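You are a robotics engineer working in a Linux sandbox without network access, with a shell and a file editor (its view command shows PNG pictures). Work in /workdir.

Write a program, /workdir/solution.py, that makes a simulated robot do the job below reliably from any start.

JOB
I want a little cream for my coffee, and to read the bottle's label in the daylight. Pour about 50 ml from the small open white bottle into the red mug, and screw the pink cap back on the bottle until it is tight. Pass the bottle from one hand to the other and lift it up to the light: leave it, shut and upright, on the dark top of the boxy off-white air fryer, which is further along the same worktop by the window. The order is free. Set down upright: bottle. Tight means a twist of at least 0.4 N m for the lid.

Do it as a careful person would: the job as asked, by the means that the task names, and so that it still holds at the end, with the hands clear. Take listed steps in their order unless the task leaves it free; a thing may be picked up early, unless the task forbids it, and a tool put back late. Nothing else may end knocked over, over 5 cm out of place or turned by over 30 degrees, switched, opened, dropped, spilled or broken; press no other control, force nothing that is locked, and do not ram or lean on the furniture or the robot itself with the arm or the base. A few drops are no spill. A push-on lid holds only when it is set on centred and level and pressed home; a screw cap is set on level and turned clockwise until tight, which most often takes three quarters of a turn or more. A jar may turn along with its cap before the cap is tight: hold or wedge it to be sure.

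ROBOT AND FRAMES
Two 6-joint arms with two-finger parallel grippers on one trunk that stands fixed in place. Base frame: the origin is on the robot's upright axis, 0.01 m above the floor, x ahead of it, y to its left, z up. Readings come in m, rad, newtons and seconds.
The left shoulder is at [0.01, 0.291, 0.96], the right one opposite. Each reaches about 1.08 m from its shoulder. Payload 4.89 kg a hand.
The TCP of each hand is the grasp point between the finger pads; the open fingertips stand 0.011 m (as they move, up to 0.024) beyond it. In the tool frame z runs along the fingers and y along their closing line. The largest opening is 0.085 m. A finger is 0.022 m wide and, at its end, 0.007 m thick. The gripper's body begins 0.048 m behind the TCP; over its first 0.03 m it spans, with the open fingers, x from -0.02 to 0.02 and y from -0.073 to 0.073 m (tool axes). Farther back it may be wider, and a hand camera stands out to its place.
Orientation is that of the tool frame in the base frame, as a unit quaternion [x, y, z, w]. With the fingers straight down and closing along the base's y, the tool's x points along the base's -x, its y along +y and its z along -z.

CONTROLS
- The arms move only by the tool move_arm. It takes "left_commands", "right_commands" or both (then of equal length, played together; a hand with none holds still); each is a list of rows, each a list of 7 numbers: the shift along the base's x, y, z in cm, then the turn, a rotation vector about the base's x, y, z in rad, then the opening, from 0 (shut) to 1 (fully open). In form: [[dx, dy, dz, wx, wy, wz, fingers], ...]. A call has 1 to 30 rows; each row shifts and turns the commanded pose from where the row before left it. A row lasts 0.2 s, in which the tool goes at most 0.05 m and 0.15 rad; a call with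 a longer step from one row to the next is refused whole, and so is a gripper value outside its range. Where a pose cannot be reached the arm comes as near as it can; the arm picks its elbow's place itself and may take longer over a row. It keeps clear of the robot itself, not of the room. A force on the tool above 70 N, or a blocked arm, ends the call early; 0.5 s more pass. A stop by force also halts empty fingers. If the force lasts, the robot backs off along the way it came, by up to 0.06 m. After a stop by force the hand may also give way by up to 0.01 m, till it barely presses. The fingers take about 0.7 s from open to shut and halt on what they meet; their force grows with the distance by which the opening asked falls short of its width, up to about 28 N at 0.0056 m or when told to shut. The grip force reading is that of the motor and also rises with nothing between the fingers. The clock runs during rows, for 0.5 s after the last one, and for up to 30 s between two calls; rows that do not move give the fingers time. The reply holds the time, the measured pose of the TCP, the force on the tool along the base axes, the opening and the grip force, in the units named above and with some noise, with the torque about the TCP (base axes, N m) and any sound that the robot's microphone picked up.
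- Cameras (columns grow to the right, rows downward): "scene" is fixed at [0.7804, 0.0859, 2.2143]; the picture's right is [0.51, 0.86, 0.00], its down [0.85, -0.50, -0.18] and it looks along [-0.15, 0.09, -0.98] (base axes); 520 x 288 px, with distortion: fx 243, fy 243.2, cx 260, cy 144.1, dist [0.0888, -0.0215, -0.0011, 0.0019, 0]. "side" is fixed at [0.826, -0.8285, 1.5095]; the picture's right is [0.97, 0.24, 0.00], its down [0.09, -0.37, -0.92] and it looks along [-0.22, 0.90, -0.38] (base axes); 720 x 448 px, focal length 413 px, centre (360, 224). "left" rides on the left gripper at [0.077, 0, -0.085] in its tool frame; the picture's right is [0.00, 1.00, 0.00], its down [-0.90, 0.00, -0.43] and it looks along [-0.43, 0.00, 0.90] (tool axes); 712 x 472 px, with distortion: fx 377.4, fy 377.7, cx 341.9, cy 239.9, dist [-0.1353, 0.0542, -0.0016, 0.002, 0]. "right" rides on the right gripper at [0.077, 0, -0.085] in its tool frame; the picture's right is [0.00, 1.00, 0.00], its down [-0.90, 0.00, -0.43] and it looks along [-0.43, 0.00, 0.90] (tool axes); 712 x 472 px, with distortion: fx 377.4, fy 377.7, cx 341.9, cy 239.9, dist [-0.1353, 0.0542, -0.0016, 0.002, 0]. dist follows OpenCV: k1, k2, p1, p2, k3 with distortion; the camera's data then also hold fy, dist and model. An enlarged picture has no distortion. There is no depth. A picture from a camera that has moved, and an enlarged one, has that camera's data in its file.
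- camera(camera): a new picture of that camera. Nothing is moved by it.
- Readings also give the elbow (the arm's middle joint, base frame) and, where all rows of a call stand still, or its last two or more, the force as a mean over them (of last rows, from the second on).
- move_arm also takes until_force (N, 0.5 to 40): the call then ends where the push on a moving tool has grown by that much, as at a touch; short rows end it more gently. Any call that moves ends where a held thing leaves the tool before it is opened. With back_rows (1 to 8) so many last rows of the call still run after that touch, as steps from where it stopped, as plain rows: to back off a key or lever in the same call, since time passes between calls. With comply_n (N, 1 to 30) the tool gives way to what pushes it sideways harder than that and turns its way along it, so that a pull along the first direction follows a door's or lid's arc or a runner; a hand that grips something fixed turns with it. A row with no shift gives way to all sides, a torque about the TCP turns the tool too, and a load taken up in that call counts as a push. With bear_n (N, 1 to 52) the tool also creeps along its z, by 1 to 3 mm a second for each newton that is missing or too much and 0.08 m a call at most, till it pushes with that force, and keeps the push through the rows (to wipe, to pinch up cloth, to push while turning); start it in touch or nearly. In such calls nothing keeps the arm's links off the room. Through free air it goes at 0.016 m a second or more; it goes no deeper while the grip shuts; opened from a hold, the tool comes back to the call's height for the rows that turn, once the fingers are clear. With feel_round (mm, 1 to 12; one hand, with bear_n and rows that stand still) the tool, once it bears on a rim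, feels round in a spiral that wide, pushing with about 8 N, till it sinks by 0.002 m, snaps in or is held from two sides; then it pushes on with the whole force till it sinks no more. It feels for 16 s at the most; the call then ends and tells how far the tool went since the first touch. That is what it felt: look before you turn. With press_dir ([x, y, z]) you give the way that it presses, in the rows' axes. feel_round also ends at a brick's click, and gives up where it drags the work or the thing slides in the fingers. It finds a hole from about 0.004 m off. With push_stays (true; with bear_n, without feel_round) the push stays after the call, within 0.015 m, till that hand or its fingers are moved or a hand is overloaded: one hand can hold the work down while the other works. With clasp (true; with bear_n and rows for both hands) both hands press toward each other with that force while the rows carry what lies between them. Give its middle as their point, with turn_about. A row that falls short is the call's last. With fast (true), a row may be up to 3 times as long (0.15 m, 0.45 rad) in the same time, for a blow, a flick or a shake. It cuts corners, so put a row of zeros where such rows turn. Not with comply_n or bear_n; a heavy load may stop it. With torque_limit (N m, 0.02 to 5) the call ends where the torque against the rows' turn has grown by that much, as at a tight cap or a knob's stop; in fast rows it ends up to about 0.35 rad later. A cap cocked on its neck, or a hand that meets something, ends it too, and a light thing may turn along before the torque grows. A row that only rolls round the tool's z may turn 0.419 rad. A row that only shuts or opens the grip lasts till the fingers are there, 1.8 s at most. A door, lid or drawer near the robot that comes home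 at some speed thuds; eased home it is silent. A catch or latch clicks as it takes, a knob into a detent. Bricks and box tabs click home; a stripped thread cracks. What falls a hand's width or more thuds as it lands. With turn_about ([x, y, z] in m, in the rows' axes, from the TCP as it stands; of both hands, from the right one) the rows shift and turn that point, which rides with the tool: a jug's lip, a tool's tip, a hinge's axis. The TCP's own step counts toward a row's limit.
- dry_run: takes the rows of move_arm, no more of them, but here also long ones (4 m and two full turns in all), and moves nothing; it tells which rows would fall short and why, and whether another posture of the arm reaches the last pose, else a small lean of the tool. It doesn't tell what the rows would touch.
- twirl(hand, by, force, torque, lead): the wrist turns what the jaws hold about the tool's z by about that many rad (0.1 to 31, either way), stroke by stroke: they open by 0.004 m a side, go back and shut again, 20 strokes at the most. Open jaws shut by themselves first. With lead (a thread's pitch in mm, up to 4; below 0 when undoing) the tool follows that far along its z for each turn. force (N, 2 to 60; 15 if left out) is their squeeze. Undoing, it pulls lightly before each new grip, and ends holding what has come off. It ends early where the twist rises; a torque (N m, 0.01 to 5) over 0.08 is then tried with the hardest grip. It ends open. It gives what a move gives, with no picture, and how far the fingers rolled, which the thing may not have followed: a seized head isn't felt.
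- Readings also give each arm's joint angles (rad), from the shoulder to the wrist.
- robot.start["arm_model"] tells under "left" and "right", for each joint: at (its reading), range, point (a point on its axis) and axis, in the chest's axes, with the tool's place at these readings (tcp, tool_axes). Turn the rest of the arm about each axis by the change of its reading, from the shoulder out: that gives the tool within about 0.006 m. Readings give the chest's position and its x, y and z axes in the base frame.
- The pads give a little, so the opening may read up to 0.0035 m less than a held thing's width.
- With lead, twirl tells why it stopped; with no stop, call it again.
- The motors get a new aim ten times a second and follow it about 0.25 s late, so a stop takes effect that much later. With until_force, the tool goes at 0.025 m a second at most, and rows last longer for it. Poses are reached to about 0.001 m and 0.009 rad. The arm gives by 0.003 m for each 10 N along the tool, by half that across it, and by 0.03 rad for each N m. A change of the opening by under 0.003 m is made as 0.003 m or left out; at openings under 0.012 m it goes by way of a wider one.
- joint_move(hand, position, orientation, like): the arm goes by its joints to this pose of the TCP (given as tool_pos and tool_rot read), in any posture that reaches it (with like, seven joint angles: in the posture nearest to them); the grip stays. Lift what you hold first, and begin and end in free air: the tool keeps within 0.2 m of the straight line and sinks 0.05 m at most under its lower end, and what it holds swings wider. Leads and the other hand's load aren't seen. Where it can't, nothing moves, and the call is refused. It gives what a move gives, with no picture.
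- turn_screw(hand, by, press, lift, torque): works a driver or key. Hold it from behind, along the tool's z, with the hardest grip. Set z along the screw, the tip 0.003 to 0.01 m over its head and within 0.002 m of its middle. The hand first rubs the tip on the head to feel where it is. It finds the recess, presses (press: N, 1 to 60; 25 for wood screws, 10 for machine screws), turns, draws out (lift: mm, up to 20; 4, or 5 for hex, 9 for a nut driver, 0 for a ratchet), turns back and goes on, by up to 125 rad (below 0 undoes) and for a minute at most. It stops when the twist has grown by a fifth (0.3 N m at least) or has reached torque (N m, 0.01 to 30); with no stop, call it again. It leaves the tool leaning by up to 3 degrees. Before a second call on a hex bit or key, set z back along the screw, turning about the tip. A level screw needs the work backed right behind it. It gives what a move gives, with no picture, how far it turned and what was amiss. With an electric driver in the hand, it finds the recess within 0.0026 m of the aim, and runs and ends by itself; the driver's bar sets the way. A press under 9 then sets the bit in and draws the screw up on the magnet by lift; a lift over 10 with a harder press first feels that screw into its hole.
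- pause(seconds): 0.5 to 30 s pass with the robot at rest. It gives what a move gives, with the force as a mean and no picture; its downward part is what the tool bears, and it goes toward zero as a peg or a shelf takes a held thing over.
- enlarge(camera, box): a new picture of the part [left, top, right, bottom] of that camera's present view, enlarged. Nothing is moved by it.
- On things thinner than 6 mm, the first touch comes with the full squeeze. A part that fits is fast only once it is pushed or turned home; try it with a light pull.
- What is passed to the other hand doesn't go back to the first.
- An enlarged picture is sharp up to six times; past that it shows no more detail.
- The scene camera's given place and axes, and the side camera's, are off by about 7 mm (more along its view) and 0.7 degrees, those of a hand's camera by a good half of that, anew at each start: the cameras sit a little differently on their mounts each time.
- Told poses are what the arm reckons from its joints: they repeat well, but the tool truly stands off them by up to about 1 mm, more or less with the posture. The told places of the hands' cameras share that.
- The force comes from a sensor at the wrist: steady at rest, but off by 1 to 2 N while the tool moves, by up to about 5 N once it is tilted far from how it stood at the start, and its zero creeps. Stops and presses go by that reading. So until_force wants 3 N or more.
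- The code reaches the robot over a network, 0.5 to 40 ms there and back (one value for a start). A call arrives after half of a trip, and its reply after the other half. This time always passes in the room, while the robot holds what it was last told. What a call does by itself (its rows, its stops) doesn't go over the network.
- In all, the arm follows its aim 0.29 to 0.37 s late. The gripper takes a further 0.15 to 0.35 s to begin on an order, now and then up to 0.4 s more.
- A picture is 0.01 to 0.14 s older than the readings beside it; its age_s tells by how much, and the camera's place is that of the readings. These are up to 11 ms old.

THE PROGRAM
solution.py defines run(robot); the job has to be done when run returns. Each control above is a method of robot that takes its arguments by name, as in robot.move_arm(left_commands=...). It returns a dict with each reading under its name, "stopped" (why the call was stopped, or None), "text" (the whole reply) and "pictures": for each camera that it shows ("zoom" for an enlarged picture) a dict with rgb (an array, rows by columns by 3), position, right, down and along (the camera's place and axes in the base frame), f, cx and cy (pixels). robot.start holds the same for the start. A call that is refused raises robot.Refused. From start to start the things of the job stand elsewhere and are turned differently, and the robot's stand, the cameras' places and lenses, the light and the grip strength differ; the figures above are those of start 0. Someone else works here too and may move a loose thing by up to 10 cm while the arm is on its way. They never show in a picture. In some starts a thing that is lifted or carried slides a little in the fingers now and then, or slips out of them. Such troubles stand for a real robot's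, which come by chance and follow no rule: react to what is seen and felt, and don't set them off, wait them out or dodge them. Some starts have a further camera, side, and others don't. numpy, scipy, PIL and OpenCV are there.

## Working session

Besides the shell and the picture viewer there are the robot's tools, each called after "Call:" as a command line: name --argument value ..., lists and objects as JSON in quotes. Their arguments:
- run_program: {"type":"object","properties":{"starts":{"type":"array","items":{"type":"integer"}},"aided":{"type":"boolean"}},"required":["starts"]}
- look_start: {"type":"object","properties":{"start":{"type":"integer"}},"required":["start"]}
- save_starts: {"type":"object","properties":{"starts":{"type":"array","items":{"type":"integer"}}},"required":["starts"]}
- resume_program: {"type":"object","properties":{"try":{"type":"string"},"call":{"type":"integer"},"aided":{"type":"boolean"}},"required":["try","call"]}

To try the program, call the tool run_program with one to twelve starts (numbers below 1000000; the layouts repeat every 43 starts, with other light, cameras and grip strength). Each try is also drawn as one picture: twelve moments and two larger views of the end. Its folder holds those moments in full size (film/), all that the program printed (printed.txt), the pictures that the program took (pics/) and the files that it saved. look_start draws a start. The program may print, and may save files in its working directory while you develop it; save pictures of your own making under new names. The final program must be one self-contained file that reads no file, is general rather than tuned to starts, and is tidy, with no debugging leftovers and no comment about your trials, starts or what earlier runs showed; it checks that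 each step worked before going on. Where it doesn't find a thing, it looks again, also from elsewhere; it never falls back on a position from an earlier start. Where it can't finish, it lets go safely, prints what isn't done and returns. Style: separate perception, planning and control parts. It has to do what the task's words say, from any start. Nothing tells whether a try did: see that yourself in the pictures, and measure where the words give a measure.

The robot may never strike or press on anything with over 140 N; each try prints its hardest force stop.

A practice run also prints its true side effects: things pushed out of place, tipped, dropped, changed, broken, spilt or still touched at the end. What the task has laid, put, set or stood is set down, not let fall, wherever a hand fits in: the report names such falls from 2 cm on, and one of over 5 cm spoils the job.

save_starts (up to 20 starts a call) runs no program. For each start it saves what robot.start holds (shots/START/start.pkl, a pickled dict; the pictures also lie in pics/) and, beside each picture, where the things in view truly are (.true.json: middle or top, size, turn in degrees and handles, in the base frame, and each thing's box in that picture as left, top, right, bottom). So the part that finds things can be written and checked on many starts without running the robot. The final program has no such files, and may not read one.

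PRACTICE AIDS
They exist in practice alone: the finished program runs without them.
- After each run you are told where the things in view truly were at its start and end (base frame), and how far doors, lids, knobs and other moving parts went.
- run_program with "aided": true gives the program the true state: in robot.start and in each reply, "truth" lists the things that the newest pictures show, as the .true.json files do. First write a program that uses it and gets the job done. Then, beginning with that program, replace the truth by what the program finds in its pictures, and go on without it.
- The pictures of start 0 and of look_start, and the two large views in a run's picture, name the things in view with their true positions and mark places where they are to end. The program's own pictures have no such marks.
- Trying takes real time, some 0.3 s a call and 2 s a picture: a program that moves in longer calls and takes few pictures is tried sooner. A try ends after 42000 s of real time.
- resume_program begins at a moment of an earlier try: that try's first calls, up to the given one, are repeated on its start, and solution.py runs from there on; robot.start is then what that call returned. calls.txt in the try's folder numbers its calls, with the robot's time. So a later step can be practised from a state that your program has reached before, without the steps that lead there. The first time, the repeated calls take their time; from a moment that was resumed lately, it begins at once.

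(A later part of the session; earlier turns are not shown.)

```bash
cd /workdir; cat dev/parts/p2b* dev/parts/p3a*
```

```text
def candidates(picture, outline, guesses, shifts, step):
    """The few most promising of some guessed poses, each tried with all the shifts."""
    ranked = []
    for guess in guesses:
        scores = contrast(picture, outline, guess, shifts, 0.6 * step)
        ranked.append((scores.max(), shifted(guess, shifts[scores.argmax()])))
    ranked.sort(key=lambda entry: -entry[0])
    return [frame for score, frame in ranked[:4] if score > max(0.08, 0.6 * ranked[0][0])]


def best_of(sightings):
    return max(sightings, key=lambda sighting: sighting.quality, default=Sighting(None, 0.0))


def search(picture, outline, guesses, shifts, step, spread):
    return best_of(refine(picture, outline, frame, spread, 1.5 * step)
                   for frame in candidates(picture, outline, guesses, shifts, step))


def find_near(picture, outline, frame, reach, leeway=0.001):
    """A standing thing within a level reach of a pose, whose height is right to within the leeway."""
    tile = min(2 * reach, 0.1)
    guesses = [shifted(frame, shift) for shift in square(reach - tile / 2, tile)]
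    return search(picture, outline, guesses, square(tile / 2, 0.004), 0.004, (0.01, 0.01, leeway, 0, 0, 0))


def find_anywhere(picture, outline, height):
    """A standing thing anywhere on the part of the worktop that a picture shows."""
    tile = 0.12
    tiles = height * UP + square(1.2, tile)
    on_wood = sample(picture.wood, picture.project(tiles[:, None] + square(0.09, 0.03))).any(axis=1)
    return search(picture, outline, [pose(place) for place in tiles[on_wood]], square(tile / 2, 0.005), 0.005,
                  (0.01, 0.01, 0.005, 0, 0, 0))


def find_fryer(picture, height):
    """The fryer anywhere in a picture that is taken from in front of it."""
    along = picture.frame[:3, 2]
    middle = picture.eye + along * (height + FRYER_HEIGHT - picture.eye[2]) / along[2] - FRYER_HEIGHT * UP
    yaws = azimuth_of(along) + np.arange(-40, 41, 8) * DEG
    return search(picture, FRYER, [pose(middle, turn(yaw * UP)) for yaw in yaws], square(0.4, 0.012), 0.012,
                  (0.02, 0.02, 0.008, 0.02, 0.02, 0.2))


def calibrate(sightings, height):
    """The error of a hand camera's mount, and the things' poses, from views of them from several sides.

    `sightings` lists (picture, outline, sighting). No poses are given where they do not agree.
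    """
    if not sightings:
        return np.zeros(6), {}
    pictures, outlines = (list(dict.fromkeys(entry[k] for entry in sightings)) for k in (0, 1))
    middles = [np.mean([s.frame[:2, 3] for _, o, s in sightings if o is outline], axis=0) for outline in outlines]
    shared = 7 + 2 * len(outlines)  # the unknowns after these are the arm's own small error at each picture

    def frames(x):
        return {outline: pose((*(middle + shift), height + x[6]))
                for outline, middle, shift in zip(outlines, middles, x[7:shared].reshape(-1, 2))}

    def views(x):
        mounted, poses = {picture: picture.mounted(x[:6]) for picture in pictures}, frames(x)
        offsets = dict(zip(pictures, x[shared:].reshape(-1, 3)))
        return [(mounted[picture], outline, shifted(poses[outline], offsets[picture]))
                for picture, outline, _ in sightings]

    spread = np.concatenate([MOUNT_SPREAD, np.full(shared - 6, 0.02), np.full(3 * len(pictures), 0.0005)])
    traces = [trace(picture, outline, sighting.frame, 0.0015) for picture, outline, sighting in sightings]
    x, shares = fit(views, spread, (), traces)
    agreed = np.abs(x[shared:]).max() < 0.003 and all(
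        share > 0.6 * sighting.quality for share, (_, _, sighting) in zip(shares, sightings))
    return x[:6], frames(x) if agreed else {}


def turned_by_handle(pictures, mug):
    """The mug's pose with its x toward the handle: where the pictures show red beside its body."""
    turns = [pose(axes=turn(azimuth * UP)) for azimuth in np.arange(0, 360, 4) * DEG]
    points = np.vstack([carry(frame, HANDLE_LINE) for frame in turns])
    votes = np.zeros(len(points))
    for picture in pictures:
        eye, pixels = carry(inverse(mug), picture.eye), picture.project(carry(mug, points))
        beside = ~hidden(points, eye, MUG_PROFILE, 0.002) & ~hidden(points, 2 * points - eye, MUG_PROFILE, 0.002)
        votes += (sample(picture.colours, pixels)[:, RED] - 0.2) * beside * picture.shows(pixels)
    return mug @ turns[votes.reshape(len(turns), -1).sum(axis=1).argmax()]


def map_worktop(pictures, middle):
    """The points over the worktop that may be taken up, and the places on it with room for the bottle.

    A point is free if some picture shows bare wood behind it, or behind a point under it.
    """
    places = (middle + square(0.5, 0.01)).reshape(101, 101, 3)
    points = places[:, :, None] + np.arange(0.0, 0.17, 0.01)[:, None] * UP
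    taken = ~np.any([sample(picture.wood, picture.project(points)) for picture in pictures], axis=0)
    cells_into = ndimage.distance_transform_edt
    from_border = cells_into(cells_into(taken[..., 0]) <= 12) - 12
    standing = np.logical_and.accumulate(taken, axis=2) & (from_border > 2)[..., None]
    return points[standing], places[(cells_into(~taken[..., 0]) > 3.5) & (from_border > 4.5)]


def find_held(picture, outline, tool, held):
    """The bottle's pose in a hand, where it may have slid between the pads, tipped or leant to one side."""
    def fitted(guess, spread, *reaches):
        x, shares = fit(lambda x: [(picture, outline, nudged(tool, x) @ guess)], spread, (*reaches, 0.0015, 0.00075))
        return Sighting(nudged(pose(), x) @ guess, shares[0])

    unchanged = fitted(held, (0.004, 0.0015, 0.003, 0.01, 0.06, 0.015), 0.003)
    if unchanged.quality > 0.75:
        return unchanged
    guesses = [tool @ pose(axes=turn((0, tip, lean))) @ held @ pose(slide * UP)
               for tip in np.arange(-15, 16, 5) * DEG for lean in np.array([-6, 0, 6]) * DEG
               for slide in np.arange(-0.06, 0.016, 0.015)]
    shifts = square(0.008, 0.002) @ np.array([(tool @ held)[:3, 2], 1.25 * tool[:3, 2], tool[:3, 1]])
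    slipped = best_of(fitted(inverse(tool) @ frame, (0.004, 0.002, 0.004, 0.01, 0.06, 0.06), 0.004, 0.003)
                      for frame in candidates(picture, outline, guesses, shifts, 0.002))
    return slipped if slipped.quality > unchanged.quality + 0.1 else unchanged


def align_camera(picture, outline, seen, known):
    """The mount error that accounts for seeing a thing at one pose while it is known to be at another."""
    return fit(lambda x: [(picture.mounted(x), outline, known)], MOUNT_SPREAD, (0.002, 0.0012),
               [trace(picture, outline, seen, 0.0015)])[0]


def find_held_cap(picture, tool, held):
    """The cap's pose in a hand, where it may have slid anywhere between the pads or tipped about the closing line."""
    cap = pose(carry(tool, (0, 0, 0.012)), (tool @ held)[:3, :3])
    shifts = square(0.026, 0.001) * (0.7, 1, 0) @ tool[:3, [0, 2, 1]].T
    straight = search(picture, CAP, [cap], shifts, 0.001, (0.002, 0.002, 0.002, 0, 0, 0))
    tipped = search(picture, CAP, [nudged(cap, (0, 0, 0, 0, tip, 0)) for tip in (-0.15, -0.05, 0.05, 0.15)],
                    shifts, 0.001, (0.002, 0.002, 0.002, 0, 0.1, 0))
    best = tipped if tipped.quality > straight.quality + 0.2 else straight
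    return best if best.frame is None else best._replace(frame=inverse(tool) @ best.frame)


def cap_rise(picture, cap):
    """How far above its supposed pose a picture shows the cap. Only its top counts, as the collar is pink too."""
    rises = np.arange(-0.01, 0.025, 0.0005)
    return rises[contrast(picture, cap_top_outline, cap, np.outer(rises, cap[:3, 2]), 0.001).argmax()]


def find_neck(pictures, bottle):
    """The bottle's pose and the camera's mount error, from pictures taken while the hand rolls above it."""
    first = search(pictures[0], BOTTLE, [shifted(bottle, drop * UP) for drop in np.arange(0.0, -0.02, -0.006)],
                   square(0.015, 0.0015), 0.0015, np.repeat([0.003, 0.02], 3))
    error = pictures[0].error
    if first.frame is None:
        return first, error
    x, shares = fit(lambda x: [(p.mounted(error + x[:6]), BOTTLE, nudged(first.frame, x[6:])) for p in pictures],
                    np.concatenate([MOUNT_SPREAD / 4, np.repeat([0.003, 0.02], 3)]), (0.003, 0.0015, 0.0007))
    return Sighting(nudged(first.frame, x[6:]), min(shares)), error + x[:6]


def gauge_cream(picture, mug):
    """The millilitres in the mug, from the line along its far wall; None if no line stands out.

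    The meniscus shows as a sharp rise in brightness just over a dark band. For the corner of the
    empty floor the band alone will do. Heights count from the rim as this very picture shows it.
    """
    place = refine(picture, MUG, mug, (0.01, 0.01, 0.001, 0, 0, 0), 0.004).frame[:3, 3]
    depths, aside = np.arange(-0.004, 0.03, 0.0002), np.linspace(-50, 50, 101) * DEG
    floor = place + MUG_FLOOR * UP + MUG_BORE * heading(azimuth_of(place - picture.eye) + aside)
    pixels = picture.project(floor + depths[:, None, None] * UP)
    shown = picture.shows(pixels, 2).all(axis=0)
    if shown.sum() < 25:
        return None
    wall = np.log(sample(picture.rgb, pixels[:, shown]).mean(axis=2) + 12)
    rise = ndimage.gaussian_filter(wall, (2, 1.5), order=(1, 0))
    dip = ndimage.gaussian_filter(wall, (12, 1.5), mode="nearest") - ndimage.gaussian_filter(wall, (4, 1.5))
    over = 7  # the rows from the band up to the line
    line = np.tanh((rise - ndimage.median_filter(rise, (25, 1))) / 0.03).mean(axis=1)[over:]
    band, depths = np.tanh(dip / 0.05).mean(axis=1)[:-over], depths[over:]
    score = (line + 0.5 * band) * ((line > 0.12) | (depths < 0))
    if score.max() < 0.3:
        return None
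    return max(0.0, 1e6 * np.pi * MUG_BORE ** 2 * depths[score.argmax()])
# ======================================================================================
# Planning: what the arms reach, what is in their way, and the poses for each step
# ======================================================================================

SIDEWAYS, DOWNWARD = -1, 1  # the wrist's two postures, named after the grasps that they suit
CAMERA_PLACE = np.array([0.077, 0.0, -0.085])  # in the tool's frame


class Arm:
    """Closed-form kinematics of one arm, with its lengths taken from the robot's own model."""

    def __init__(self, start, side):
        model = start["arm_model"][side]
        points, axes = np.array(model["point"]) + start["chest position"], np.array(model["axis"])
        across = axes[1]
        self.base, self.sense, self.limits = points[0], np.sign(axes[0][2]), np.array(model["range"])
        self.upper = np.linalg.norm(np.cross(points[3] - points[1], across))
        self.fore = np.linalg.norm(np.cross(points[4] - points[3], across))
        self.offset = abs((points[5] - points[0]) @ across)
        self.crank = abs((points[6] - points[5]) @ axes[5])
        self.hand = abs((np.add(model["tcp"], start["chest position"]) - points[5]) @ axes[6])

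    def solve(self, tool, posture):
        """Joint angles and the places of the joints from elbow to hand; (None, None) out of reach."""
        fingers = tool[:3, 2]
        wrist = tool[:3, 3] - self.hand * fingers
        spoke = wrist - self.base
        if np.hypot(spoke[0], spoke[1]) < self.offset + 0.02:
            return None, None
        bearing = azimuth_of(spoke) - self.sense * np.arcsin(self.offset / np.hypot(spoke[0], spoke[1]))
        ahead, across = heading(bearing), heading(bearing + np.pi / 2)
        crank = posture * unit(np.cross(fingers, across))
        out, up = (spoke - self.crank * crank) @ np.column_stack([ahead, UP])
        cosine = (out ** 2 + up ** 2 - self.upper ** 2 - self.fore ** 2) / (2 * self.upper * self.fore)
        if abs(cosine) > 1:
            return None, None
        elbow = np.arccos(cosine)
        shoulder = np.arctan2(out, up) - np.arctan2(self.fore * np.sin(elbow), self.upper + self.fore * cosine)
        flex = shoulder + elbow + np.pi / 2 - np.arctan2(crank @ ahead, crank[2])
        angles = np.array([self.sense * bearing, shoulder, 0.0, elbow,
                           (flex - self.limits[4, 0]) % (2 * np.pi) + self.limits[4, 0],
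                           posture * np.arccos(np.clip(self.sense * fingers @ across, -1, 1)),
                           self.sense * np.arctan2(crank @ tool[:3, 1], -crank @ tool[:3, 0])])
        if np.any(angles < self.limits[:, 0]) or np.any(angles > self.limits[:, 1]):
            return None, None
        knuckle = wrist - self.crank * crank
        return angles, np.array([self.base + self.upper * (np.sin(shoulder) * ahead + np.cos(shoulder) * UP),
                                 knuckle - self.sense * self.offset * across, knuckle, wrist])

    def strain(self, angles):
        """Zero in a relaxed posture; grows near a joint's end, a straight elbow or a straight wrist."""
        slack = np.delete(np.minimum(angles - self.limits[:, 0], self.limits[:, 1] - angles), 2)
        return float(np.sum(ramp(slack, 0.2, 0.0) ** 2) * 4 + ramp(angles[3], 0.6, 0.0) ** 2 * 4
                     + ramp(abs(np.sin(angles[5])), 0.45, 0.0) ** 2 * 6)


def hand_spheres(gap):
    """Spheres (x, y, z, radius in the tool's frame) that cover the gripper and its camera."""
    finger = np.array([(0, gap / 2 + 0.001, 0.006, 0.011), (0, gap / 2 + 0.001, -0.010, 0.011),
                       (0, gap / 2 + 0.006, -0.026, 0.013), (0, gap / 2 + 0.012, -0.045, 0.018),
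                       (0, gap / 4 + 0.033, -0.068, 0.021), (0, 0.03, -0.09, 0.03)])
    body = [(0, 0, z, 0.04) for z in np.arange(-0.11, -0.29, -0.03)]
    fittings = [(-0.036, 0, -0.088, 0.021), (-0.036, 0, -0.106, 0.021), (0.081, 0, -0.096, 0.027)]
    return np.vstack([finger, finger * (1, -1, 1, 1), body, fittings])


def link_spheres(joints):
    """Spheres that cover the forearm and the wrist."""
    elbow, forearm, knuckle, wrist = joints
    centres = np.vstack([np.linspace(elbow, forearm, 6), np.linspace(forearm, knuckle, 3)[1:],
                         knuckle + 0.3 * (knuckle - wrist), (knuckle + wrist) / 2])
    return np.column_stack([centres, np.full(len(centres), 0.05)])


def placed(frame, spheres):
    return np.column_stack([carry(frame, spheres[:, :3]), spheres[:, 3]])


def view_pose(target, distance, azimuth, elevation, roll):
    """The tool pose from which the hand's camera looks at a target."""
    sight = pointing(azimuth, elevation, roll)
    return pose(target - distance * sight[:, 2], sight @ turn((0, 22 * DEG, 0))) @ pose(-CAMERA_PLACE)
```

```bash
cd /workdir; cat dev/parts/p3b*
```

```text
BOTTLE_SPHERES = np.array([(0, 0, height, np.interp(height, *np.transpose(BOTTLE_PROFILE)))
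                           for height in np.arange(0.031, 0.16, 0.02)])
HIGH_GRIP, GRIP_SPACING = 0.078, 0.037  # the first hand's height on the bottle; the second holds this much lower
TAKING_PITCH = 15 * DEG
HIGHEST_GRIP = 0.088  # above this the fingers would come onto the bottle's shoulder
CAP_BEYOND_TCP = 0.015  # the cap is held at the very tips of the fingers
DEEPEST_CAP = 0.007  # with its edge less far beyond the TCP, the fingertips would meet the bottle's shoulder
SQUARE_CAP_HOLD = pose((0, 0, CAP_BEYOND_TCP + CAP_HEIGHT / 2), turn((0, np.pi, 0)))
CAP_GAP, FULL_GAP = 0.056, 0.085
CARRY_HEIGHT = 0.14  # the bottle clears the mug by so much that it may slide down in the fingers
PASS_HEIGHT = 0.18
APPROACH_TILTS = np.array([0, 28, 55]) * DEG
UNMOVED = 0.009  # a thing that is seen this near to its known place has not been moved
PROFILES = {BOTTLE: BOTTLE_PROFILE, CAP: CAP_PROFILE, MUG: MUG_PROFILE}
SURROUNDS = {BOTTLE: BOTTLE_RADIUS + 0.02, CAP: CAP_RADIUS + 0.012, MUG: HANDLE_REACH + 0.015}
Grasp = namedtuple("Grasp", "tool gap")


def level_distance(points, place):
    return np.linalg.norm((points - place)[..., :2], axis=-1)


class Room:
    """What is known of the room, and how near to it some spheres come."""

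    def __init__(self):
        self.height, self.fryer = WORKTOP_HEIGHT, None
        self.things = dict.fromkeys((BOTTLE, CAP, MUG))  # the poses of those that stand on the worktop
        self.clutter = self.bare = np.zeros((0, 3))

    def furnish(self, frames, clutter, bare):
        """Take over a survey. The things are known by their shapes, so they don't count as clutter."""
        self.things, self.bare = {thing: frames[thing] for thing in self.things}, bare
        for thing, frame in self.things.items():
            clutter = clutter[level_distance(clutter, frame[:3, 3]) > SURROUNDS[thing]]
        self.clutter = clutter
        self.correct(frames)

    def correct(self, frames):
        """Take over better measured places for the things that have stayed where they were."""
        for thing, frame in self.things.items():
            if level_distance(frame[:3, 3], frames[thing][:3, 3]) < UNMOVED:
                self.things[thing] = pose(frames[thing][:3, 3], frame[:3, :3])
        self.height = self.fryer[2, 3] = frames[MUG][2, 3]

    def obstacles(self, spared=None):
        """A search tree of the points that are taken up, without the thing to be worked on."""
        points, ring = [self.clutter], heading(np.arange(0, 360, 15) * DEG)
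        for thing, frame in self.things.items():
            if thing is not spared:
                heights, radii = np.transpose(PROFILES[thing])
                points += [carry(frame, ring * np.interp(height, heights, radii) + height * UP)
                           for height in np.linspace(0, heights[-1], 12)]
        if spared is not MUG:
            points += [carry(self.things[MUG], HANDLE_LINE + (0.004, side, 0.004)) for side in (-0.005, 0.005)]
        return cKDTree(np.vstack(points))

    def clearance(self, spheres):
        """Each sphere's distance from the worktop's level, the robot's mast, the fryer and the wall cupboards."""
        centres = spheres[:, :3]
        distances = [centres[:, 2] - self.height, level_distance(centres, 0.0) - 0.08]
        if self.fryer is not None:
            local = carry(inverse(self.fryer), centres)
            depth, width = FRYER_BODY
            for low, high in (((-depth, -width, 0), (depth, width, FRYER_HEIGHT)),
                              ((-depth - 0.06, -0.08, 0), (0, 0.08, FRYER_HEIGHT - 0.04)),
                              ((-0.06, -2, HEADROOM), (1, 2, 2))):
                distances.append(np.linalg.norm(local - np.clip(local, low, high), axis=1))
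        return np.min(distances, axis=0) - spheres[:, 3]


class Pour:
    """The bottle's poses while it tilts toward an azimuth, with the hand's fingers along another."""

    def __init__(self, azimuth, hand_azimuth):
        self.toward, self.hand_azimuth = heading(azimuth), hand_azimuth

    def tool(self, mug, held, tilt, high=False):
        """The lip is over the mug's middle, and as low as the rim allows; or the whole bottle is above the rim."""
        axes = turn(tilt * np.cross(UP, self.toward)) @ upright(held, np.zeros(3), self.hand_azimuth)[:3, :3]
        heights = np.linspace(0, BOTTLE_HEIGHT, 160)
        under = np.cos(tilt) * self.toward - np.sin(tilt) * UP
        underside = np.outer(heights, axes[:, 2]) + np.outer(np.interp(heights, *np.transpose(BOTTLE_PROFILE)), under)
        lip = underside[-1]
        below = np.interp(level_distance(underside, lip) * (not high),
                          (MUG_RADIUS + 0.002, MUG_RADIUS + 0.008, HANDLE_REACH, HANDLE_REACH + 0.02),
                          (MUG_HEIGHT, HANDLE_HEIGHT, HANDLE_HEIGHT, CAP_HEIGHT + 0.01))
        clear = (CARRY_HEIGHT - MUG_HEIGHT) * np.cos(tilt) if high else 0.008
        rise = np.max(below + lip[2] - underside[:, 2]) + clear
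        return pose(mug[:3, 3] + rise * UP - lip, axes) @ inverse(held)


def upright(held, place, azimuth):
    """The pose of a held bottle standing at a place, turned so that the fingers point along an azimuth."""
    return pose(place, turn((azimuth - azimuth_of(inverse(held)[:3, 2])) * UP))


def side_grasp(bottle, height, azimuth, pitch):
    return pose(carry(bottle, height * UP), swing(UP, bottle[:3, 2]) @ pointing(azimuth, pitch))


def stand_off(grasp, share=1.0):
    """A pose on the sloping way by which a hand comes to a standing bottle, and leaves it."""
    return shifted(grasp, share * (0.09 * UP - 0.06 * heading(azimuth_of(grasp[:3, 2]))))


def from_above(place, azimuth):
    return pose(place, pointing(azimuth, np.pi / 2, np.pi))


def on_neck(tool, held, bottle, height):
    """The tool pose, rolled as it is, that has the held cap's lower edge at a height on the bottle's axis."""
    cap = tool @ held
    return pose(carry(bottle, height * UP), swing(cap[:3, 2], bottle[:3, 2]) @ cap[:3, :3]) @ inverse(held)


def screwing(tool, axis, angle, shift=np.zeros(3)):
    """The poses by which a tool turns clockwise about a frame's z while it is shifted."""
    shares = np.linspace(0, 1, int(abs(angle) / 0.14) + 2)[1:]
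    return [shifted(axis @ pose(axes=turn(-share * angle * UP)) @ inverse(axis) @ tool, share * shift)
            for share in shares]


def cheapest(options):
    """The best plan of (penalty, plan, function giving its further cost) entries; None if all are impossible."""
    best, least = None, np.inf
    for penalty, plan, cost in sorted(options, key=lambda option: option[0]):
        if penalty >= least:
            break
        total = penalty + cost(plan)
        if total < least:
            best, least = plan, total
    return best


class Planner:
    """Chooses the poses of one arm."""

    def __init__(self, arm, room):
        self.arm, self.room = arm, room
        self.side = np.sign(arm.base[1])

    def rest(self, posture):
        """A pose in free air near the robot."""
        place = np.array([0.46, 0.30 * self.side, self.room.height + 0.36])
        if posture == DOWNWARD:
            return from_above(place - (0.06, 0, 0), 0.0)
        return pose(place - (0, 0.06 * self.side, 0.04), pointing(-25 * DEG * self.side, 30 * DEG))

    def parking(self, posture):
        """The arc on which the resting hand swings outward, which lets the other arm reach across."""
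        return screwing(self.rest(posture), pose(self.arm.base), -75 * DEG * self.side)

    def turnover(self, posture):
        """For each posture a pose from which a short swing of one wrist joint leads to the other's."""
        ahead, inward = heading(30 * DEG * self.side), heading(-60 * DEG * self.side)
        wrist = self.arm.base + 0.38 * ahead + self.arm.offset * inward
        wrist[2] = self.room.height + 0.44
        fingers, camera = np.cos(0.5) * inward - posture * np.sin(0.5) * unit(ahead + UP), unit(UP - ahead)
        return pose(wrist + self.arm.hand * fingers, np.column_stack([camera, np.cross(fingers, camera), fingers]))

    def bearing(self, place):
        return azimuth_of(place - self.arm.base)

    def cost(self, way, posture, gap=FULL_GAP, held=None, obstacles=None):
        """How hard and how tight the straight moves between some poses are; infinite if they can't be made."""
        tools = way[:1] + [tool for start, end in zip(way, way[1:]) for tool in between(start, end, 0.04, 0.25)]
        strain, crowding, before = 0.0, 0.0, None
        for tool in tools:
            angles, joints = self.arm.solve(tool, posture)
            if angles is None or (before is not None and np.abs(angles - before).max() > 1.2):
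                return np.inf
            spheres = np.vstack([placed(tool, hand_spheres(gap)), link_spheres(joints)])
            if held is not None:
                spheres = np.vstack([spheres, placed(tool @ held, BOTTLE_SPHERES)])
            clearance = self.room.clearance(spheres)
            if clearance.min() < 0:
                return np.inf
            tight = 10 * np.sum(ramp(clearance, 0.025, -0.025) ** 3)
            if obstacles is not None:
                gaps = obstacles.query(spheres[:, :3], distance_upper_bound=0.08)[0] - spheres[:, 3]
                tight += 10 * np.sum(ramp(gaps, 0.025, -0.025) ** 3)
            strain, crowding, before = max(strain, self.arm.strain(angles)), max(crowding, tight), angles
        return strain + crowding

    def view(self, target, distance, azimuth, elevation, roll):
        """A pose from which the camera sees a target about as asked."""
        return cheapest((abs(aside) + 5 * abs(farther),
                         view_pose(target, distance + farther, azimuth + aside, elevation, roll),
                         lambda tool: self.cost([tool], DOWNWARD))
                        for aside in np.arange(-60, 61, 10) * DEG for farther in (-0.05, 0.0, 0.08))

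    def bottle_grasps(self, bottle, obstacles):
        """Options for a side grasp of the standing bottle; the flatter it is, the more its camera sees when pouring."""
        def cost(grasp):
            way = [self.rest(SIDEWAYS), shifted(grasp.tool, CARRY_HEIGHT * UP), stand_off(grasp.tool), grasp.tool]
            return self.cost(way[::-1], SIDEWAYS, grasp.gap, obstacles=obstacles)

        ahead = self.bearing(bottle[:3, 3]) + 0.2 * self.side
        return [(0.1 * abs(aside) + steep + narrow,
                 Grasp(side_grasp(bottle, HIGH_GRIP, ahead + aside, pitch * DEG), gap), cost)
                for aside in np.arange(-70, 71, 5) * DEG for pitch, steep in ((8, 0.0), (14, 0.8), (20, 3.0))
                for gap, narrow in ((0.080, 0.0), (0.068, 0.5))]

    def bottle_grasp(self, bottle):
        return cheapest(self.bottle_grasps(bottle, self.room.obstacles(BOTTLE)))

    def handy_place(self):
        """A bare place on the worktop from which this hand can best pick the bottle up."""
        room, obstacles, places = self.room, self.room.obstacles(BOTTLE), []
        balls = np.column_stack([room.bare + 0.1 * UP, np.full(len(room.bare), BOTTLE_RADIUS)])
        roomy = room.bare[(room.clearance(balls) > 0.02) & (obstacles.query(room.bare)[0] > BOTTLE_RADIUS + 0.015)]
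        for place in roomy[np.argsort(level_distance(roomy, self.arm.base))]:
            if all(level_distance(place, other) > 0.018 for other in places):
                places.append(place)
        grasp = cheapest(option for place in places[:12] for option in self.bottle_grasps(pose(place), obstacles))
        return None if grasp is None else np.append(grasp.tool[:2, 3], room.height)

    def pour(self, tool, held):
        """A way of pouring in which the hand is beside and above the bottle, so that its camera sees into the mug."""
        mug, obstacles = self.room.things[MUG], self.room.obstacles(MUG)

        def cost(pour):
            way = [tool] + [pour.tool(mug, held, tilt, high=True) for tilt in APPROACH_TILTS]
            way += [pour.tool(mug, held, tilt * DEG) for tilt in (62, 80, 98)]
            return self.cost(way, SIDEWAYS, 2 * BOTTLE_RADIUS, held, obstacles)

        bearing = self.bearing(mug[:3, 3])
        return cheapest((0.4 * abs(aside + np.sign(skew) * 0.3), Pour(bearing + aside - skew, bearing + aside), cost)
                        for aside in np.arange(-70, 71, 10) * DEG for skew in (55 * DEG, -55 * DEG))

    def glances(self, held, place):
        """Poses in which the camera sees a place on the worktop past the held bottle."""
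        for distance, aside in (0.30, 30), (0.30, -30), (0.22, 35), (0.22, -35), (0.40, 25), (0.40, -25):
            foot = place + PASS_HEIGHT * UP - distance * heading(self.bearing(place))
            tool = upright(held, foot, self.bearing(place) + aside * DEG) @ inverse(held)
            if np.isfinite(self.cost([tool], SIDEWAYS, held=held)):
                yield tool

    def waiting(self, held):
        """A pose in which the bottle is held upright, out of the other arm's way."""
        foot = np.array([0.50, 0.24 * self.side, self.room.height + PASS_HEIGHT])
        return upright(held, foot, -25 * DEG * self.side) @ inverse(held)

    def meeting(self, held, taker):
        """The bottle's pose for the pass and for capping, with the hands well apart on either side of it."""
        def cost(bottle):
            give, take = bottle @ inverse(held), taker.take(bottle, held)
            above = from_above(bottle[:3, 3] + (BOTTLE_HEIGHT + 0.05) * UP, 0.0)
            return (self.cost([give, backed(give, 0.11)], SIDEWAYS) + taker.cost([backed(take, 0.11), take], SIDEWAYS)
                    + self.cost([above], DOWNWARD))

        places = [np.array([x, y, self.room.height + PASS_HEIGHT])
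                  for x in (0.58, 0.54, 0.50, 0.46) for y in (-0.06, 0.0, 0.06)]
        return cheapest((3 * level_distance(place, (0.58, 0, 0)), upright(held, place, -65 * DEG * self.side), cost)
                        for place in places)

    def take(self, bottle, held):
        """The grasp with which this hand takes the bottle over, below the other hand."""
        other = bottle @ inverse(held)
        height = inverse(held)[2, 3] - GRIP_SPACING
        return side_grasp(bottle, height, azimuth_of(other[:3, 2]) - 130 * DEG * self.side, TAKING_PITCH)

    def cap_grasp(self, cap):
        """A grasp of the lying cap with the fingertips just clear of the worktop, slanted only if need be."""
        obstacles = self.room.obstacles(CAP)

        def grasp(aside, slant):
            pads = cap[:3, 3] + (0.004 + 0.005 * np.cos(slant) + 0.011 * np.sin(slant)) * UP
            return backed(pose(pads, pointing(self.bearing(pads) + aside, np.pi / 2 - slant, np.pi)), CAP_BEYOND_TCP)

        def cost(tool):
            return self.cost([self.rest(DOWNWARD), *self.over(tool), tool], DOWNWARD, CAP_GAP, obstacles=obstacles)

        return cheapest((0.2 * abs(aside) + 6 * slant, grasp(aside, slant), cost)
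                        for aside in np.arange(-90, 91, 15) * DEG for slant in np.array([0, 15, 30]) * DEG)

    def over(self, tool):
        """The two poses by which the hand comes down to a grasp from above."""
        return [shifted(tool, 0.13 * UP - 0.08 * heading(self.bearing(tool[:3, 3]))), shifted(tool, 0.05 * UP)]

    def carry_to(self, tool, held, place, azimuth, clear):
        """The way on which a held bottle rises clear, goes over a place and comes to stand on it."""
        standing = upright(held, place, azimuth) @ inverse(held)
        over = shifted(standing, clear * UP)
        return [tool, shifted(tool, max(0.0, over[2, 3] - tool[2, 3]) * UP), over, standing]

    def onto_fryer(self, tool, held):
        """The way to the fryer's top, as near to its middle as the arm manages with ease."""
        def cost(way):
            return self.cost(way + [stand_off(way[-1])], SIDEWAYS)

        places = [(40 * np.hypot(x, y), carry(self.room.fryer, (x, y, FRYER_HEIGHT)))
                  for x in (-0.005, -0.035, -0.07) for y in (-0.04, 0.0, 0.04)]
        return cheapest((penalty + 0.2 * abs(aside),
                         self.carry_to(tool, held, place, self.bearing(place) + aside, 0.05), cost)
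                        for penalty, place in places for aside in np.arange(-45, 46, 15) * DEG)

    def reaches_fryer(self):
        held = inverse(side_grasp(pose(), HIGH_GRIP - GRIP_SPACING, 0.0, TAKING_PITCH))
        return self.onto_fryer(self.waiting(held), held) is not None

    def onto_worktop(self, tool, held, place):
        """The way to a free place on the worktop."""
        obstacles = self.room.obstacles()

        def cost(way):
            return self.cost(way + [stand_off(way[-1])], SIDEWAYS, obstacles=obstacles)

        return cheapest((0.2 * abs(aside),
                         self.carry_to(tool, held, place, self.bearing(place) + aside, CARRY_HEIGHT), cost)
                        for aside in np.arange(-60, 61, 10) * DEG)
```

```bash
cd /workdir; cat dev/parts/p4a* dev/parts/p4b*
```

```text
# ======================================================================================
# Control: the hands, and the steps of the job
# ======================================================================================

SEEN = 0.5  # the least quality of a sighting that is believed
BRISK = {"step": 0.045, "angle": 0.145}  # the pace of an empty hand, in m and rad a row
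TOUCH = 4.0  # the rise of the force, in N, that tells of a touch
Step = namedtuple("Step", "name do")


class Trouble(Exception):
    """A step did not work."""


class Slipped(Trouble):
    """What a hand held has slid too far in its fingers, or out of them."""

    def __init__(self, hand):
        super().__init__(f"the {hand.side} hand's load slipped")
        self.hand = hand


class Hand:
    """One hand: its readings, its moves and its camera."""

    def __init__(self, robot, readings, side, room):
        self.robot, self.readings, self.side = robot, readings, side
        self.plan = Planner(Arm(robot.start, side), room)
        self.opening = 1.0
        self.mount_error = np.zeros(6)
        self.held = None  # the pose of what it holds, in the tool's frame

    def reading(self, name):
        return np.array(self.readings[f"{self.side}_{name}"], float)

    @property
    def tool(self):
        return pose(self.reading("tool_pos"), Rotation.from_quat(self.reading("tool_rot")).as_matrix())

    @property
    def load(self):
        return self.tool @ self.held

    @property
    def posture(self):
        return DOWNWARD if self.reading("joint angles")[5] > 0 else SIDEWAYS

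    @property
    def calibrated(self):
        return self.mount_error.any()

    @property
    def parked(self):
        return level_distance(self.tool[:3, 3], self.plan.parking(self.posture)[-1][:3, 3]) < 0.08

    @property
    def roll(self):
        """The last joint's angle, counted clockwise as seen from behind the hand."""
        return self.plan.arm.sense * self.reading("joint angles")[6]

    def grips(self, radius):
        return self.opening == 0 and -0.0045 < self.reading("finger_gap") - 2 * radius < 0.003

    def call(self, control, **arguments):
        """Use a control and keep its readings; gives the reason if it was stopped."""
        try:
            reply = getattr(self.robot, control)(**arguments)
        except self.robot.Refused as refusal:
            raise Trouble(f"the robot refused a {control} call: {refusal}") from None
        self.readings.update(reply)
        return reply.get("stopped")

    def play(self, tools, **options):
        """Go to each pose in one row; gives the reason if that was stopped."""
        steps = [difference(start, end) for start, end in zip([self.tool, *tools], tools)]
        rows = [[*(100 * shift).tolist(), *rotvec.tolist(), self.opening] for shift, rotvec in steps]
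        for first in range(0, len(rows), 30):
            stopped = self.call("move_arm", **{f"{self.side}_commands": rows[first:first + 30]}, **options)
            if stopped:
                return stopped
        return None

    def head_for(self, *way, step=0.035, angle=0.12):
        """Go through free air along straight lines, as far as the arm can."""
        tools, gap = [self.tool], self.reading("finger_gap")
        for end in way:
            tools += between(tools[-1], end, step, angle)
        stopped = self.play(tools[1:])
        if self.held is not None and self.reading("finger_gap") < gap - 0.004:
            raise Slipped(self)
        if stopped:
            raise Trouble(f"the {self.side} hand did not get through ({stopped})")

    def is_at(self, tool):
        shift, rotvec = difference(self.tool, tool)
        return np.linalg.norm(shift) < 0.006 and np.linalg.norm(rotvec) < 0.05

    def go(self, *way, **pace):
        """Go through free air along straight lines, and make sure of having arrived."""
        self.head_for(*way, **pace)
        if not self.is_at(way[-1]):
            raise Trouble(f"the {self.side} hand did not reach a pose")

    def ease_to(self, end):
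        """Go slowly down among the things; at a touch, go back and give False."""
        start = self.tool
        arrived = not self.play(between(start, end, 0.005, 0.05), until_force=2 * TOUCH) and self.is_at(end)
        if not arrived:
            self.go(start, step=0.015)
        return arrived

    def lower_until_touch(self, end):
        """Go down slowly toward a pose until stopped twice at one height; False if nothing bears the hand."""
        for _ in range(8):
            height = self.tool[2, 3]
            if not self.play(between(self.tool, end, 0.001, 0.02), until_force=TOUCH):
                break
            if height - self.tool[2, 3] < 0.0025:
                return True
        return False

    def shut(self):
        self.opening = 0.0
        self.play([self.tool] * 2)

    def open(self, gap=FULL_GAP):
        self.opening, self.held = gap / FULL_GAP, None
        for _ in range(3):
            self.play([self.tool] * 2)
            if self.reading("finger_gap") > gap - 0.005:
                return
        raise Trouble(f"the {self.side} hand did not open")

    def wait(self, seconds):
        self.call("pause", seconds=seconds)

    def rest(self, posture=None):
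        """Go to the resting pose, if asked in the wrist's other posture."""
        plan, present = self.plan, self.posture
        if self.parked:
            self.go(*plan.parking(present)[::-1], **BRISK)
        if posture not in (None, present):
            self.go(plan.rest(present), plan.turnover(present), **BRISK)
            tool = plan.turnover(posture)
            stopped = self.call("joint_move", hand=self.side, position=tool[:3, 3].tolist(),
                                orientation=Rotation.from_matrix(tool[:3, :3]).as_quat().tolist(),
                                like=plan.arm.solve(tool, posture)[0].tolist())
            if stopped or self.posture != posture:
                raise Trouble(f"the {self.side} wrist did not turn over")
        self.go(plan.rest(self.posture))

    def park(self):
        if not self.parked:
            self.rest()
            self.go(*self.plan.parking(self.posture), **BRISK)

    def withdraw(self):
        """Leave whatever is between the open fingers, and go to rest."""
        self.head_for(stand_off(self.tool) if self.posture == SIDEWAYS else shifted(self.tool, 0.08 * UP), step=0.02)
        self.rest()

    def look(self):
        self.call("camera", camera=self.side)
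        return Picture(self.readings["pictures"][self.side]).mounted(self.mount_error)

    def look_closer(self, picture, point, radius):
        """An enlarged picture of the surroundings of a point."""
        middle, half = picture.project(point), radius * picture.scale_at(point)
        low = np.clip(middle - half, 0, picture.size - 60)
        high = np.clip(middle + half, low + 60, picture.size)
        self.call("enlarge", camera=self.side, box=[int(edge) for edge in (*low, *high)])
        return Picture(self.readings["pictures"]["zoom"]).mounted(self.mount_error)

    def views(self, target, distance, azimuth, directions):
        """Pictures of a target from each (aside, elevation, roll) in degrees that the arm can manage."""
        for aside, elevation, roll in np.multiply(directions, DEG):
            tool = self.plan.view(target, distance, azimuth + aside, elevation, roll)
            if tool is not None:
                if self.posture != DOWNWARD or self.plan.cost([self.tool, tool], DOWNWARD) > 5:
                    self.rest(DOWNWARD)
                self.head_for(tool, **BRISK)
                yield self.look()




class Scout:
    """Finds the things, and keeps what is known of the room up to date."""

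    def __init__(self, room, hand):
        self.room, self.hand = room, hand
        self.sightings = []  # all that the surveying hand's calibration rests on

    def locate_fryer(self, hand):
        """Look round for the fryer. A faint sighting is believed once it recurs at the same place."""
        room, faint = self.room, []
        for bearing in np.array([15, 0, -25, -40, 50, 30]) * DEG:
            if bearing < 0:
                self.hand.park()
            lookout = 0.82 * heading(bearing) + (room.height + 0.22) * UP
            for picture in hand.views(lookout, 0.55, bearing, [(-8, 38, 180)]):
                frame, quality = find_fryer(picture, room.height)
                if quality < SEEN:
                    continue
                if quality > 1.5 * SEEN or any(level_distance(place, frame[:3, 3]) < 0.03 for place in faint):
                    room.fryer = pose(frame[:3, 3], turn(azimuth_of(frame[:3, 0]) * UP))
                    hand.rest()
                    return
                faint.append(frame[:3, 3])
        raise Trouble("the air fryer was not found")

    def survey(self):
        """Find the things on the worktop, measure its height and the camera's mount, and map the clutter."""
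        room, hand = self.room, self.hand
        known = [frame[:3, 3] for frame in room.things.values() if frame is not None]
        lookouts = [0.76 * heading(bearing * DEG) + room.height * UP for bearing in (-14, -55, 15, -35, -14, -70)]
        for lookout in known[:1] + lookouts:
            for overview in hand.views(lookout + 0.05 * UP, 0.56, azimuth_of(lookout) + 6 * DEG, [(0, 54, 180)]):
                glimpses = self.spot([overview], 0.8 * SEEN)
                if glimpses and self.survey_closely(overview, [sighting.frame[:3, 3] for *_, sighting in glimpses]):
                    return
        raise Trouble("the things were not all found standing on the worktop")

    def spot(self, pictures, quality):
        sightings = [(picture, thing, find_anywhere(picture, thing, self.room.height))
                     for picture in pictures for thing in self.room.things]
        return [entry for entry in sightings if entry[2].quality > quality]

    def survey_closely(self, overview, places):
        room, hand = self.room, self.hand
        middle = (np.min(places, axis=0) + np.max(places, axis=0)) / 2
        pictures = list(hand.views(middle + 0.05 * UP, 0.38, azimuth_of(middle) + 10 * DEG,
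                                   [(-20, 50, 260), (0, 32, 180), (25, 70, 100)]))
        sightings = [entry for entry in self.sightings if entry[1] not in room.things] + self.spot(pictures, SEEN)
        error, frames = calibrate(sightings, room.height)
        if len(pictures) < 2 or not all(thing in frames for thing in room.things):
            return False
        self.sightings, hand.mount_error = sightings, error
        pictures = [picture.mounted(error) for picture in (overview, *pictures)]
        frames[MUG] = turned_by_handle(pictures, frames[MUG])
        room.furnish(frames, *map_worktop(pictures, np.append(middle[:2], frames[MUG][2, 3])))
        return True

    def sees_change(self, hand):
        """Whether a hand's camera shows one of the things plainly away from its known place."""
        picture = hand.look()
        sightings = [(find_near(picture, thing, known, 0.15, leeway=0.003), known)
                     for thing, known in self.room.things.items()]
        return any(quality > 1.2 * SEEN and level_distance(frame[:3, 3], known[:3, 3]) > 2 * UNMOVED
                   for (frame, quality), known in sightings)

    def confirm(self, hand, thing):
        """Whether a thing is still in its place; if so, the close view also improves the calibration."""
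        picture, known = hand.look(), self.room.things[thing]
        if hand is not self.hand:
            return self.align(hand, picture, thing, known)
        sighting = find_near(picture, thing, known, 0.012)
        if sighting.quality < SEEN or level_distance(sighting.frame[:3, 3], known[:3, 3]) > UNMOVED:
            return False
        sightings = self.sightings + [(picture, thing, sighting)]
        error, frames = calibrate(sightings, self.room.height)
        if frames:
            self.sightings, hand.mount_error = sightings, error
            self.room.correct(frames)
        return bool(frames)

    @staticmethod
    def align(hand, picture, thing, known):
        """Whether a hand sees a thing at a known pose; a camera that is not calibrated yet is set by it."""
        sighting = find_near(picture, thing, known, 0.02, leeway=0.005)
        if sighting.quality > SEEN and not hand.calibrated:
            hand.mount_error = align_camera(picture, thing, sighting.frame, known)
        return sighting.quality > SEEN

    def track(self, picture, thing, reach, quality):
        """Follow a thing within a reach of its known place; False if it is not seen there."""
        known = self.room.things[thing]
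        sighting = find_near(picture, thing, known, reach)
        if sighting.quality > quality:
            self.room.things[thing] = pose((*sighting.frame[:2, 3], self.room.height), known[:3, :3])
        return sighting.quality > quality

    def seek_mug(self, hand):
        """Find the mug again with the hand that holds the bottle."""
        for tool in hand.plan.glances(hand.held, self.room.things[MUG][:3, 3]):
            hand.go(tool)
            picture = hand.look()
            if self.track(picture, MUG, 0.15, 1.2 * SEEN):
                self.room.things[MUG] = turned_by_handle([picture], self.room.things[MUG])
                return
        raise Trouble("the mug was not found again")


class Carrier:
    """Picks the bottle up, watches how it is held, passes it on and sets it down."""

    def __init__(self, scout, hand, free):
        self.scout, self.room = scout, scout.room
        self.hand, self.free = hand, free  # the first has the bottle, or is to pick it up
        self.outline = BOTTLE
        self.home = None  # the place where the bottle last stood
        self.gap = FULL_GAP  # the opening for which there is room at that place

    def hold(self):
        """See to it that the bottle is in the hand and clear of the worktop."""
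        hand, room = self.hand, self.room
        if hand.held is not None:
            return
        hand.rest(SIDEWAYS)
        if self.scout.sees_change(hand):
            self.scout.survey()
        for _ in range(6):
            grasp = hand.plan.bottle_grasp(room.things[BOTTLE])
            if grasp is None:
                raise Trouble("the bottle is out of reach")
            self.gap, hand.opening = grasp.gap, grasp.gap / FULL_GAP
            self.make_way()
            hand.rest(SIDEWAYS)
            hand.go(stand_off(grasp.tool, 1.5), stand_off(grasp.tool))
            if self.close_in(inverse(room.things[BOTTLE]) @ grasp.tool) and self.lift_off():
                return
            self.start_over()
        raise Trouble("the bottle could not be picked up")

    def make_way(self):
        """The things stand on the surveying hand's side, so the other one has to reach across."""
        if self.free is self.scout.hand:
            self.free.park()

    def start_over(self):
        self.hand.withdraw()
        self.scout.survey()

    def close_in(self, grip):
        """Bring the open fingers round the bottle in stages; False if it has moved or something is in the way."""
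        hand, things = self.hand, self.room.things
        if not self.scout.confirm(hand, BOTTLE):
            return False
        for share in 0.6, 0.0:
            arrived = hand.ease_to(stand_off(things[BOTTLE] @ grip, share))
            if not (arrived and self.scout.track(hand.look(), BOTTLE, 0.012, 0.8 * SEEN)):
                return False
        return np.linalg.norm(difference(hand.tool, things[BOTTLE] @ grip)[0]) < 0.005

    def lift_off(self):
        """Grip the bottle and raise it by stages; if it slips, let it go again where it stood."""
        hand, grasp = self.hand, self.hand.tool
        bottle = self.room.things.pop(BOTTLE)
        hand.shut()
        hand.held, self.home = inverse(grasp) @ bottle, bottle[:3, 3]
        try:
            for height in 0.012, 0.03, 0.06, CARRY_HEIGHT:
                hand.go(shifted(grasp, height * UP), step=0.012)
                self.check(margin=0.005)
        except Slipped:
            self.put_back()
        return hand.held is not None

    def measure(self, picture, outline=None):
        """See how the bottle sits in the fingers; False unless the picture shows it up to its collar."""
        hand = self.hand
        if not self.in_view(picture):
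            return False
        frame, quality = find_held(picture, outline or self.outline, hand.tool, hand.held)
        if quality > SEEN:
            hand.held = frame
        return quality > SEEN

    def in_view(self, picture):
        return picture.shows(picture.project(carry(self.hand.load, COLLAR_HEIGHT * UP)), 20)

    def show_to(self, watcher):
        """Have the free hand see how the bottle sits."""
        middle = carry(self.hand.load, BOTTLE_HEIGHT / 2 * UP)
        directions = [(-aside * watcher.plan.side, elevation, 180) for aside, elevation in ((15, 20), (25, 10))]
        for picture in watcher.views(middle, 0.48, watcher.plan.bearing(middle), directions):
            if self.measure(watcher.look_closer(picture, middle, 0.12)):
                return

    def check(self, margin=0.0):
        """Make sure that the fingers are still well on the bottle's straight part; gives the picture."""
        hand = self.hand
        picture = hand.look()
        missed = not self.measure(picture) and hand.calibrated and self.in_view(picture)
        grip = inverse(hand.held)
        well_held = hand.grips(BOTTLE_RADIUS) and grip[2, 3] < HIGHEST_GRIP - margin and -0.5 < grip[2, 2] < 0.04
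        if missed or not well_held:
            raise Slipped(hand)
        return picture

    def put_back(self, place=None):
        """Stand the bottle on the worktop, at its last place unless another is given."""
        hand, place = self.hand, self.home if place is None else place
        hand.wait(1.0)
        if hand.reading("finger_gap") < NECK_RADIUS:
            hand.open(self.gap)
        else:
            self.measure(hand.look())
            if level_distance(hand.tool[:3, 3], place) > 0.02:
                self.make_way()
                self.bring(hand.plan.onto_worktop(hand.tool, hand.held, place))
            self.set_down(place, self.gap)
        self.room.things[BOTTLE] = pose(place)

    def bring(self, way):
        """Carry the bottle until it is over the way's end; gives the place under it."""
        if way is None:
            raise Trouble("the place for the bottle is out of reach")
        place = (way[-1] @ self.hand.held)[:3, 3]
        self.hand.go(*way[1:-1], step=0.025)
        self.measure(self.hand.look())
        return place

    def set_down(self, place, gap):
        """Lower the bottle upright onto the place under it, and let go once that bears it."""
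        hand = self.hand
        standing = upright(hand.held, place, azimuth_of(hand.tool[:3, 2])) @ inverse(hand.held)
        drop = hand.load[2, 3] - place[2]
        if drop > 0.002:
            hand.go(shifted(standing, min(drop, 0.022) * UP), step=0.012, angle=0.05)
            if not hand.lower_until_touch(shifted(standing, -0.015 * UP)):
                raise Trouble("nothing was felt under the bottle")
        hand.open(gap)

    def relay(self):
        """Stand the bottle where the other hand can pick it up."""
        place = self.free.plan.handy_place()
        if place is None:
            raise Trouble("no place on the worktop is in reach of both hands")
        self.put_back(place)
        self.hand.go(stand_off(self.hand.tool), step=0.015)
        stands = self.scout.track(self.hand.look(), BOTTLE, 0.012, SEEN)
        self.hand.rest()
        if not stands:
            self.scout.survey()
        self.hand, self.free = self.free, self.hand

    def pass_over(self):
        """Hand the bottle over in the air; the giver lets go only when the taker has it."""
        giver, taker = self.hand, self.free
        taker.opening = 1.0
        self.stand_aside()
        taker.rest(SIDEWAYS)
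        self.present()
        for _ in range(3):
            taker.go(backed(taker.plan.take(giver.load, giver.held), 0.11))
            self.check()
            try:
                taker.go(taker.plan.take(giver.load, giver.held), step=0.015)
                taker.shut()
                if taker.grips(BOTTLE_RADIUS):
                    self.measure(giver.look())
                    taker.held, self.hand, self.free = inverse(taker.tool) @ giver.load, taker, giver
            finally:
                self.free.open()
                self.free.go(backed(self.free.tool, 0.11), step=0.02)
            if self.hand is taker:
                self.measure(giver.look())
                giver.rest()
                return
        raise Trouble("the other hand did not get hold of the bottle")

    def present(self):
        """Hold the bottle upright where the free hand can work on it."""
        hand = self.hand
        meeting = hand.plan.meeting(hand.held, self.free.plan)
        if meeting is None:
            raise Trouble("the hands cannot meet")
        hand.go(shifted(hand.tool, max(0.0, meeting[2, 3] - hand.load[2, 3]) * UP), meeting @ inverse(hand.held),
                step=0.025)

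    def stand_aside(self):
        self.hand.go(self.hand.plan.waiting(self.hand.held), step=0.025)

    def stand_on_fryer(self):
        hand, watcher = self.hand, self.free
        self.check()
        place = self.bring(hand.plan.onto_fryer(hand.tool, hand.held))
        self.show_to(watcher)
        self.set_down(place, FULL_GAP)
        hand.go(stand_off(hand.tool), backed(stand_off(hand.tool), 0.05), step=0.015)
        stands = any(find_near(eye.look(), self.outline, pose(place), 0.03, leeway=0.005).quality > SEEN
                     for eye in (hand, watcher))
        watcher.rest()
        hand.rest()
        if not stands:
            raise Trouble("the bottle is not seen standing on the air fryer")
```

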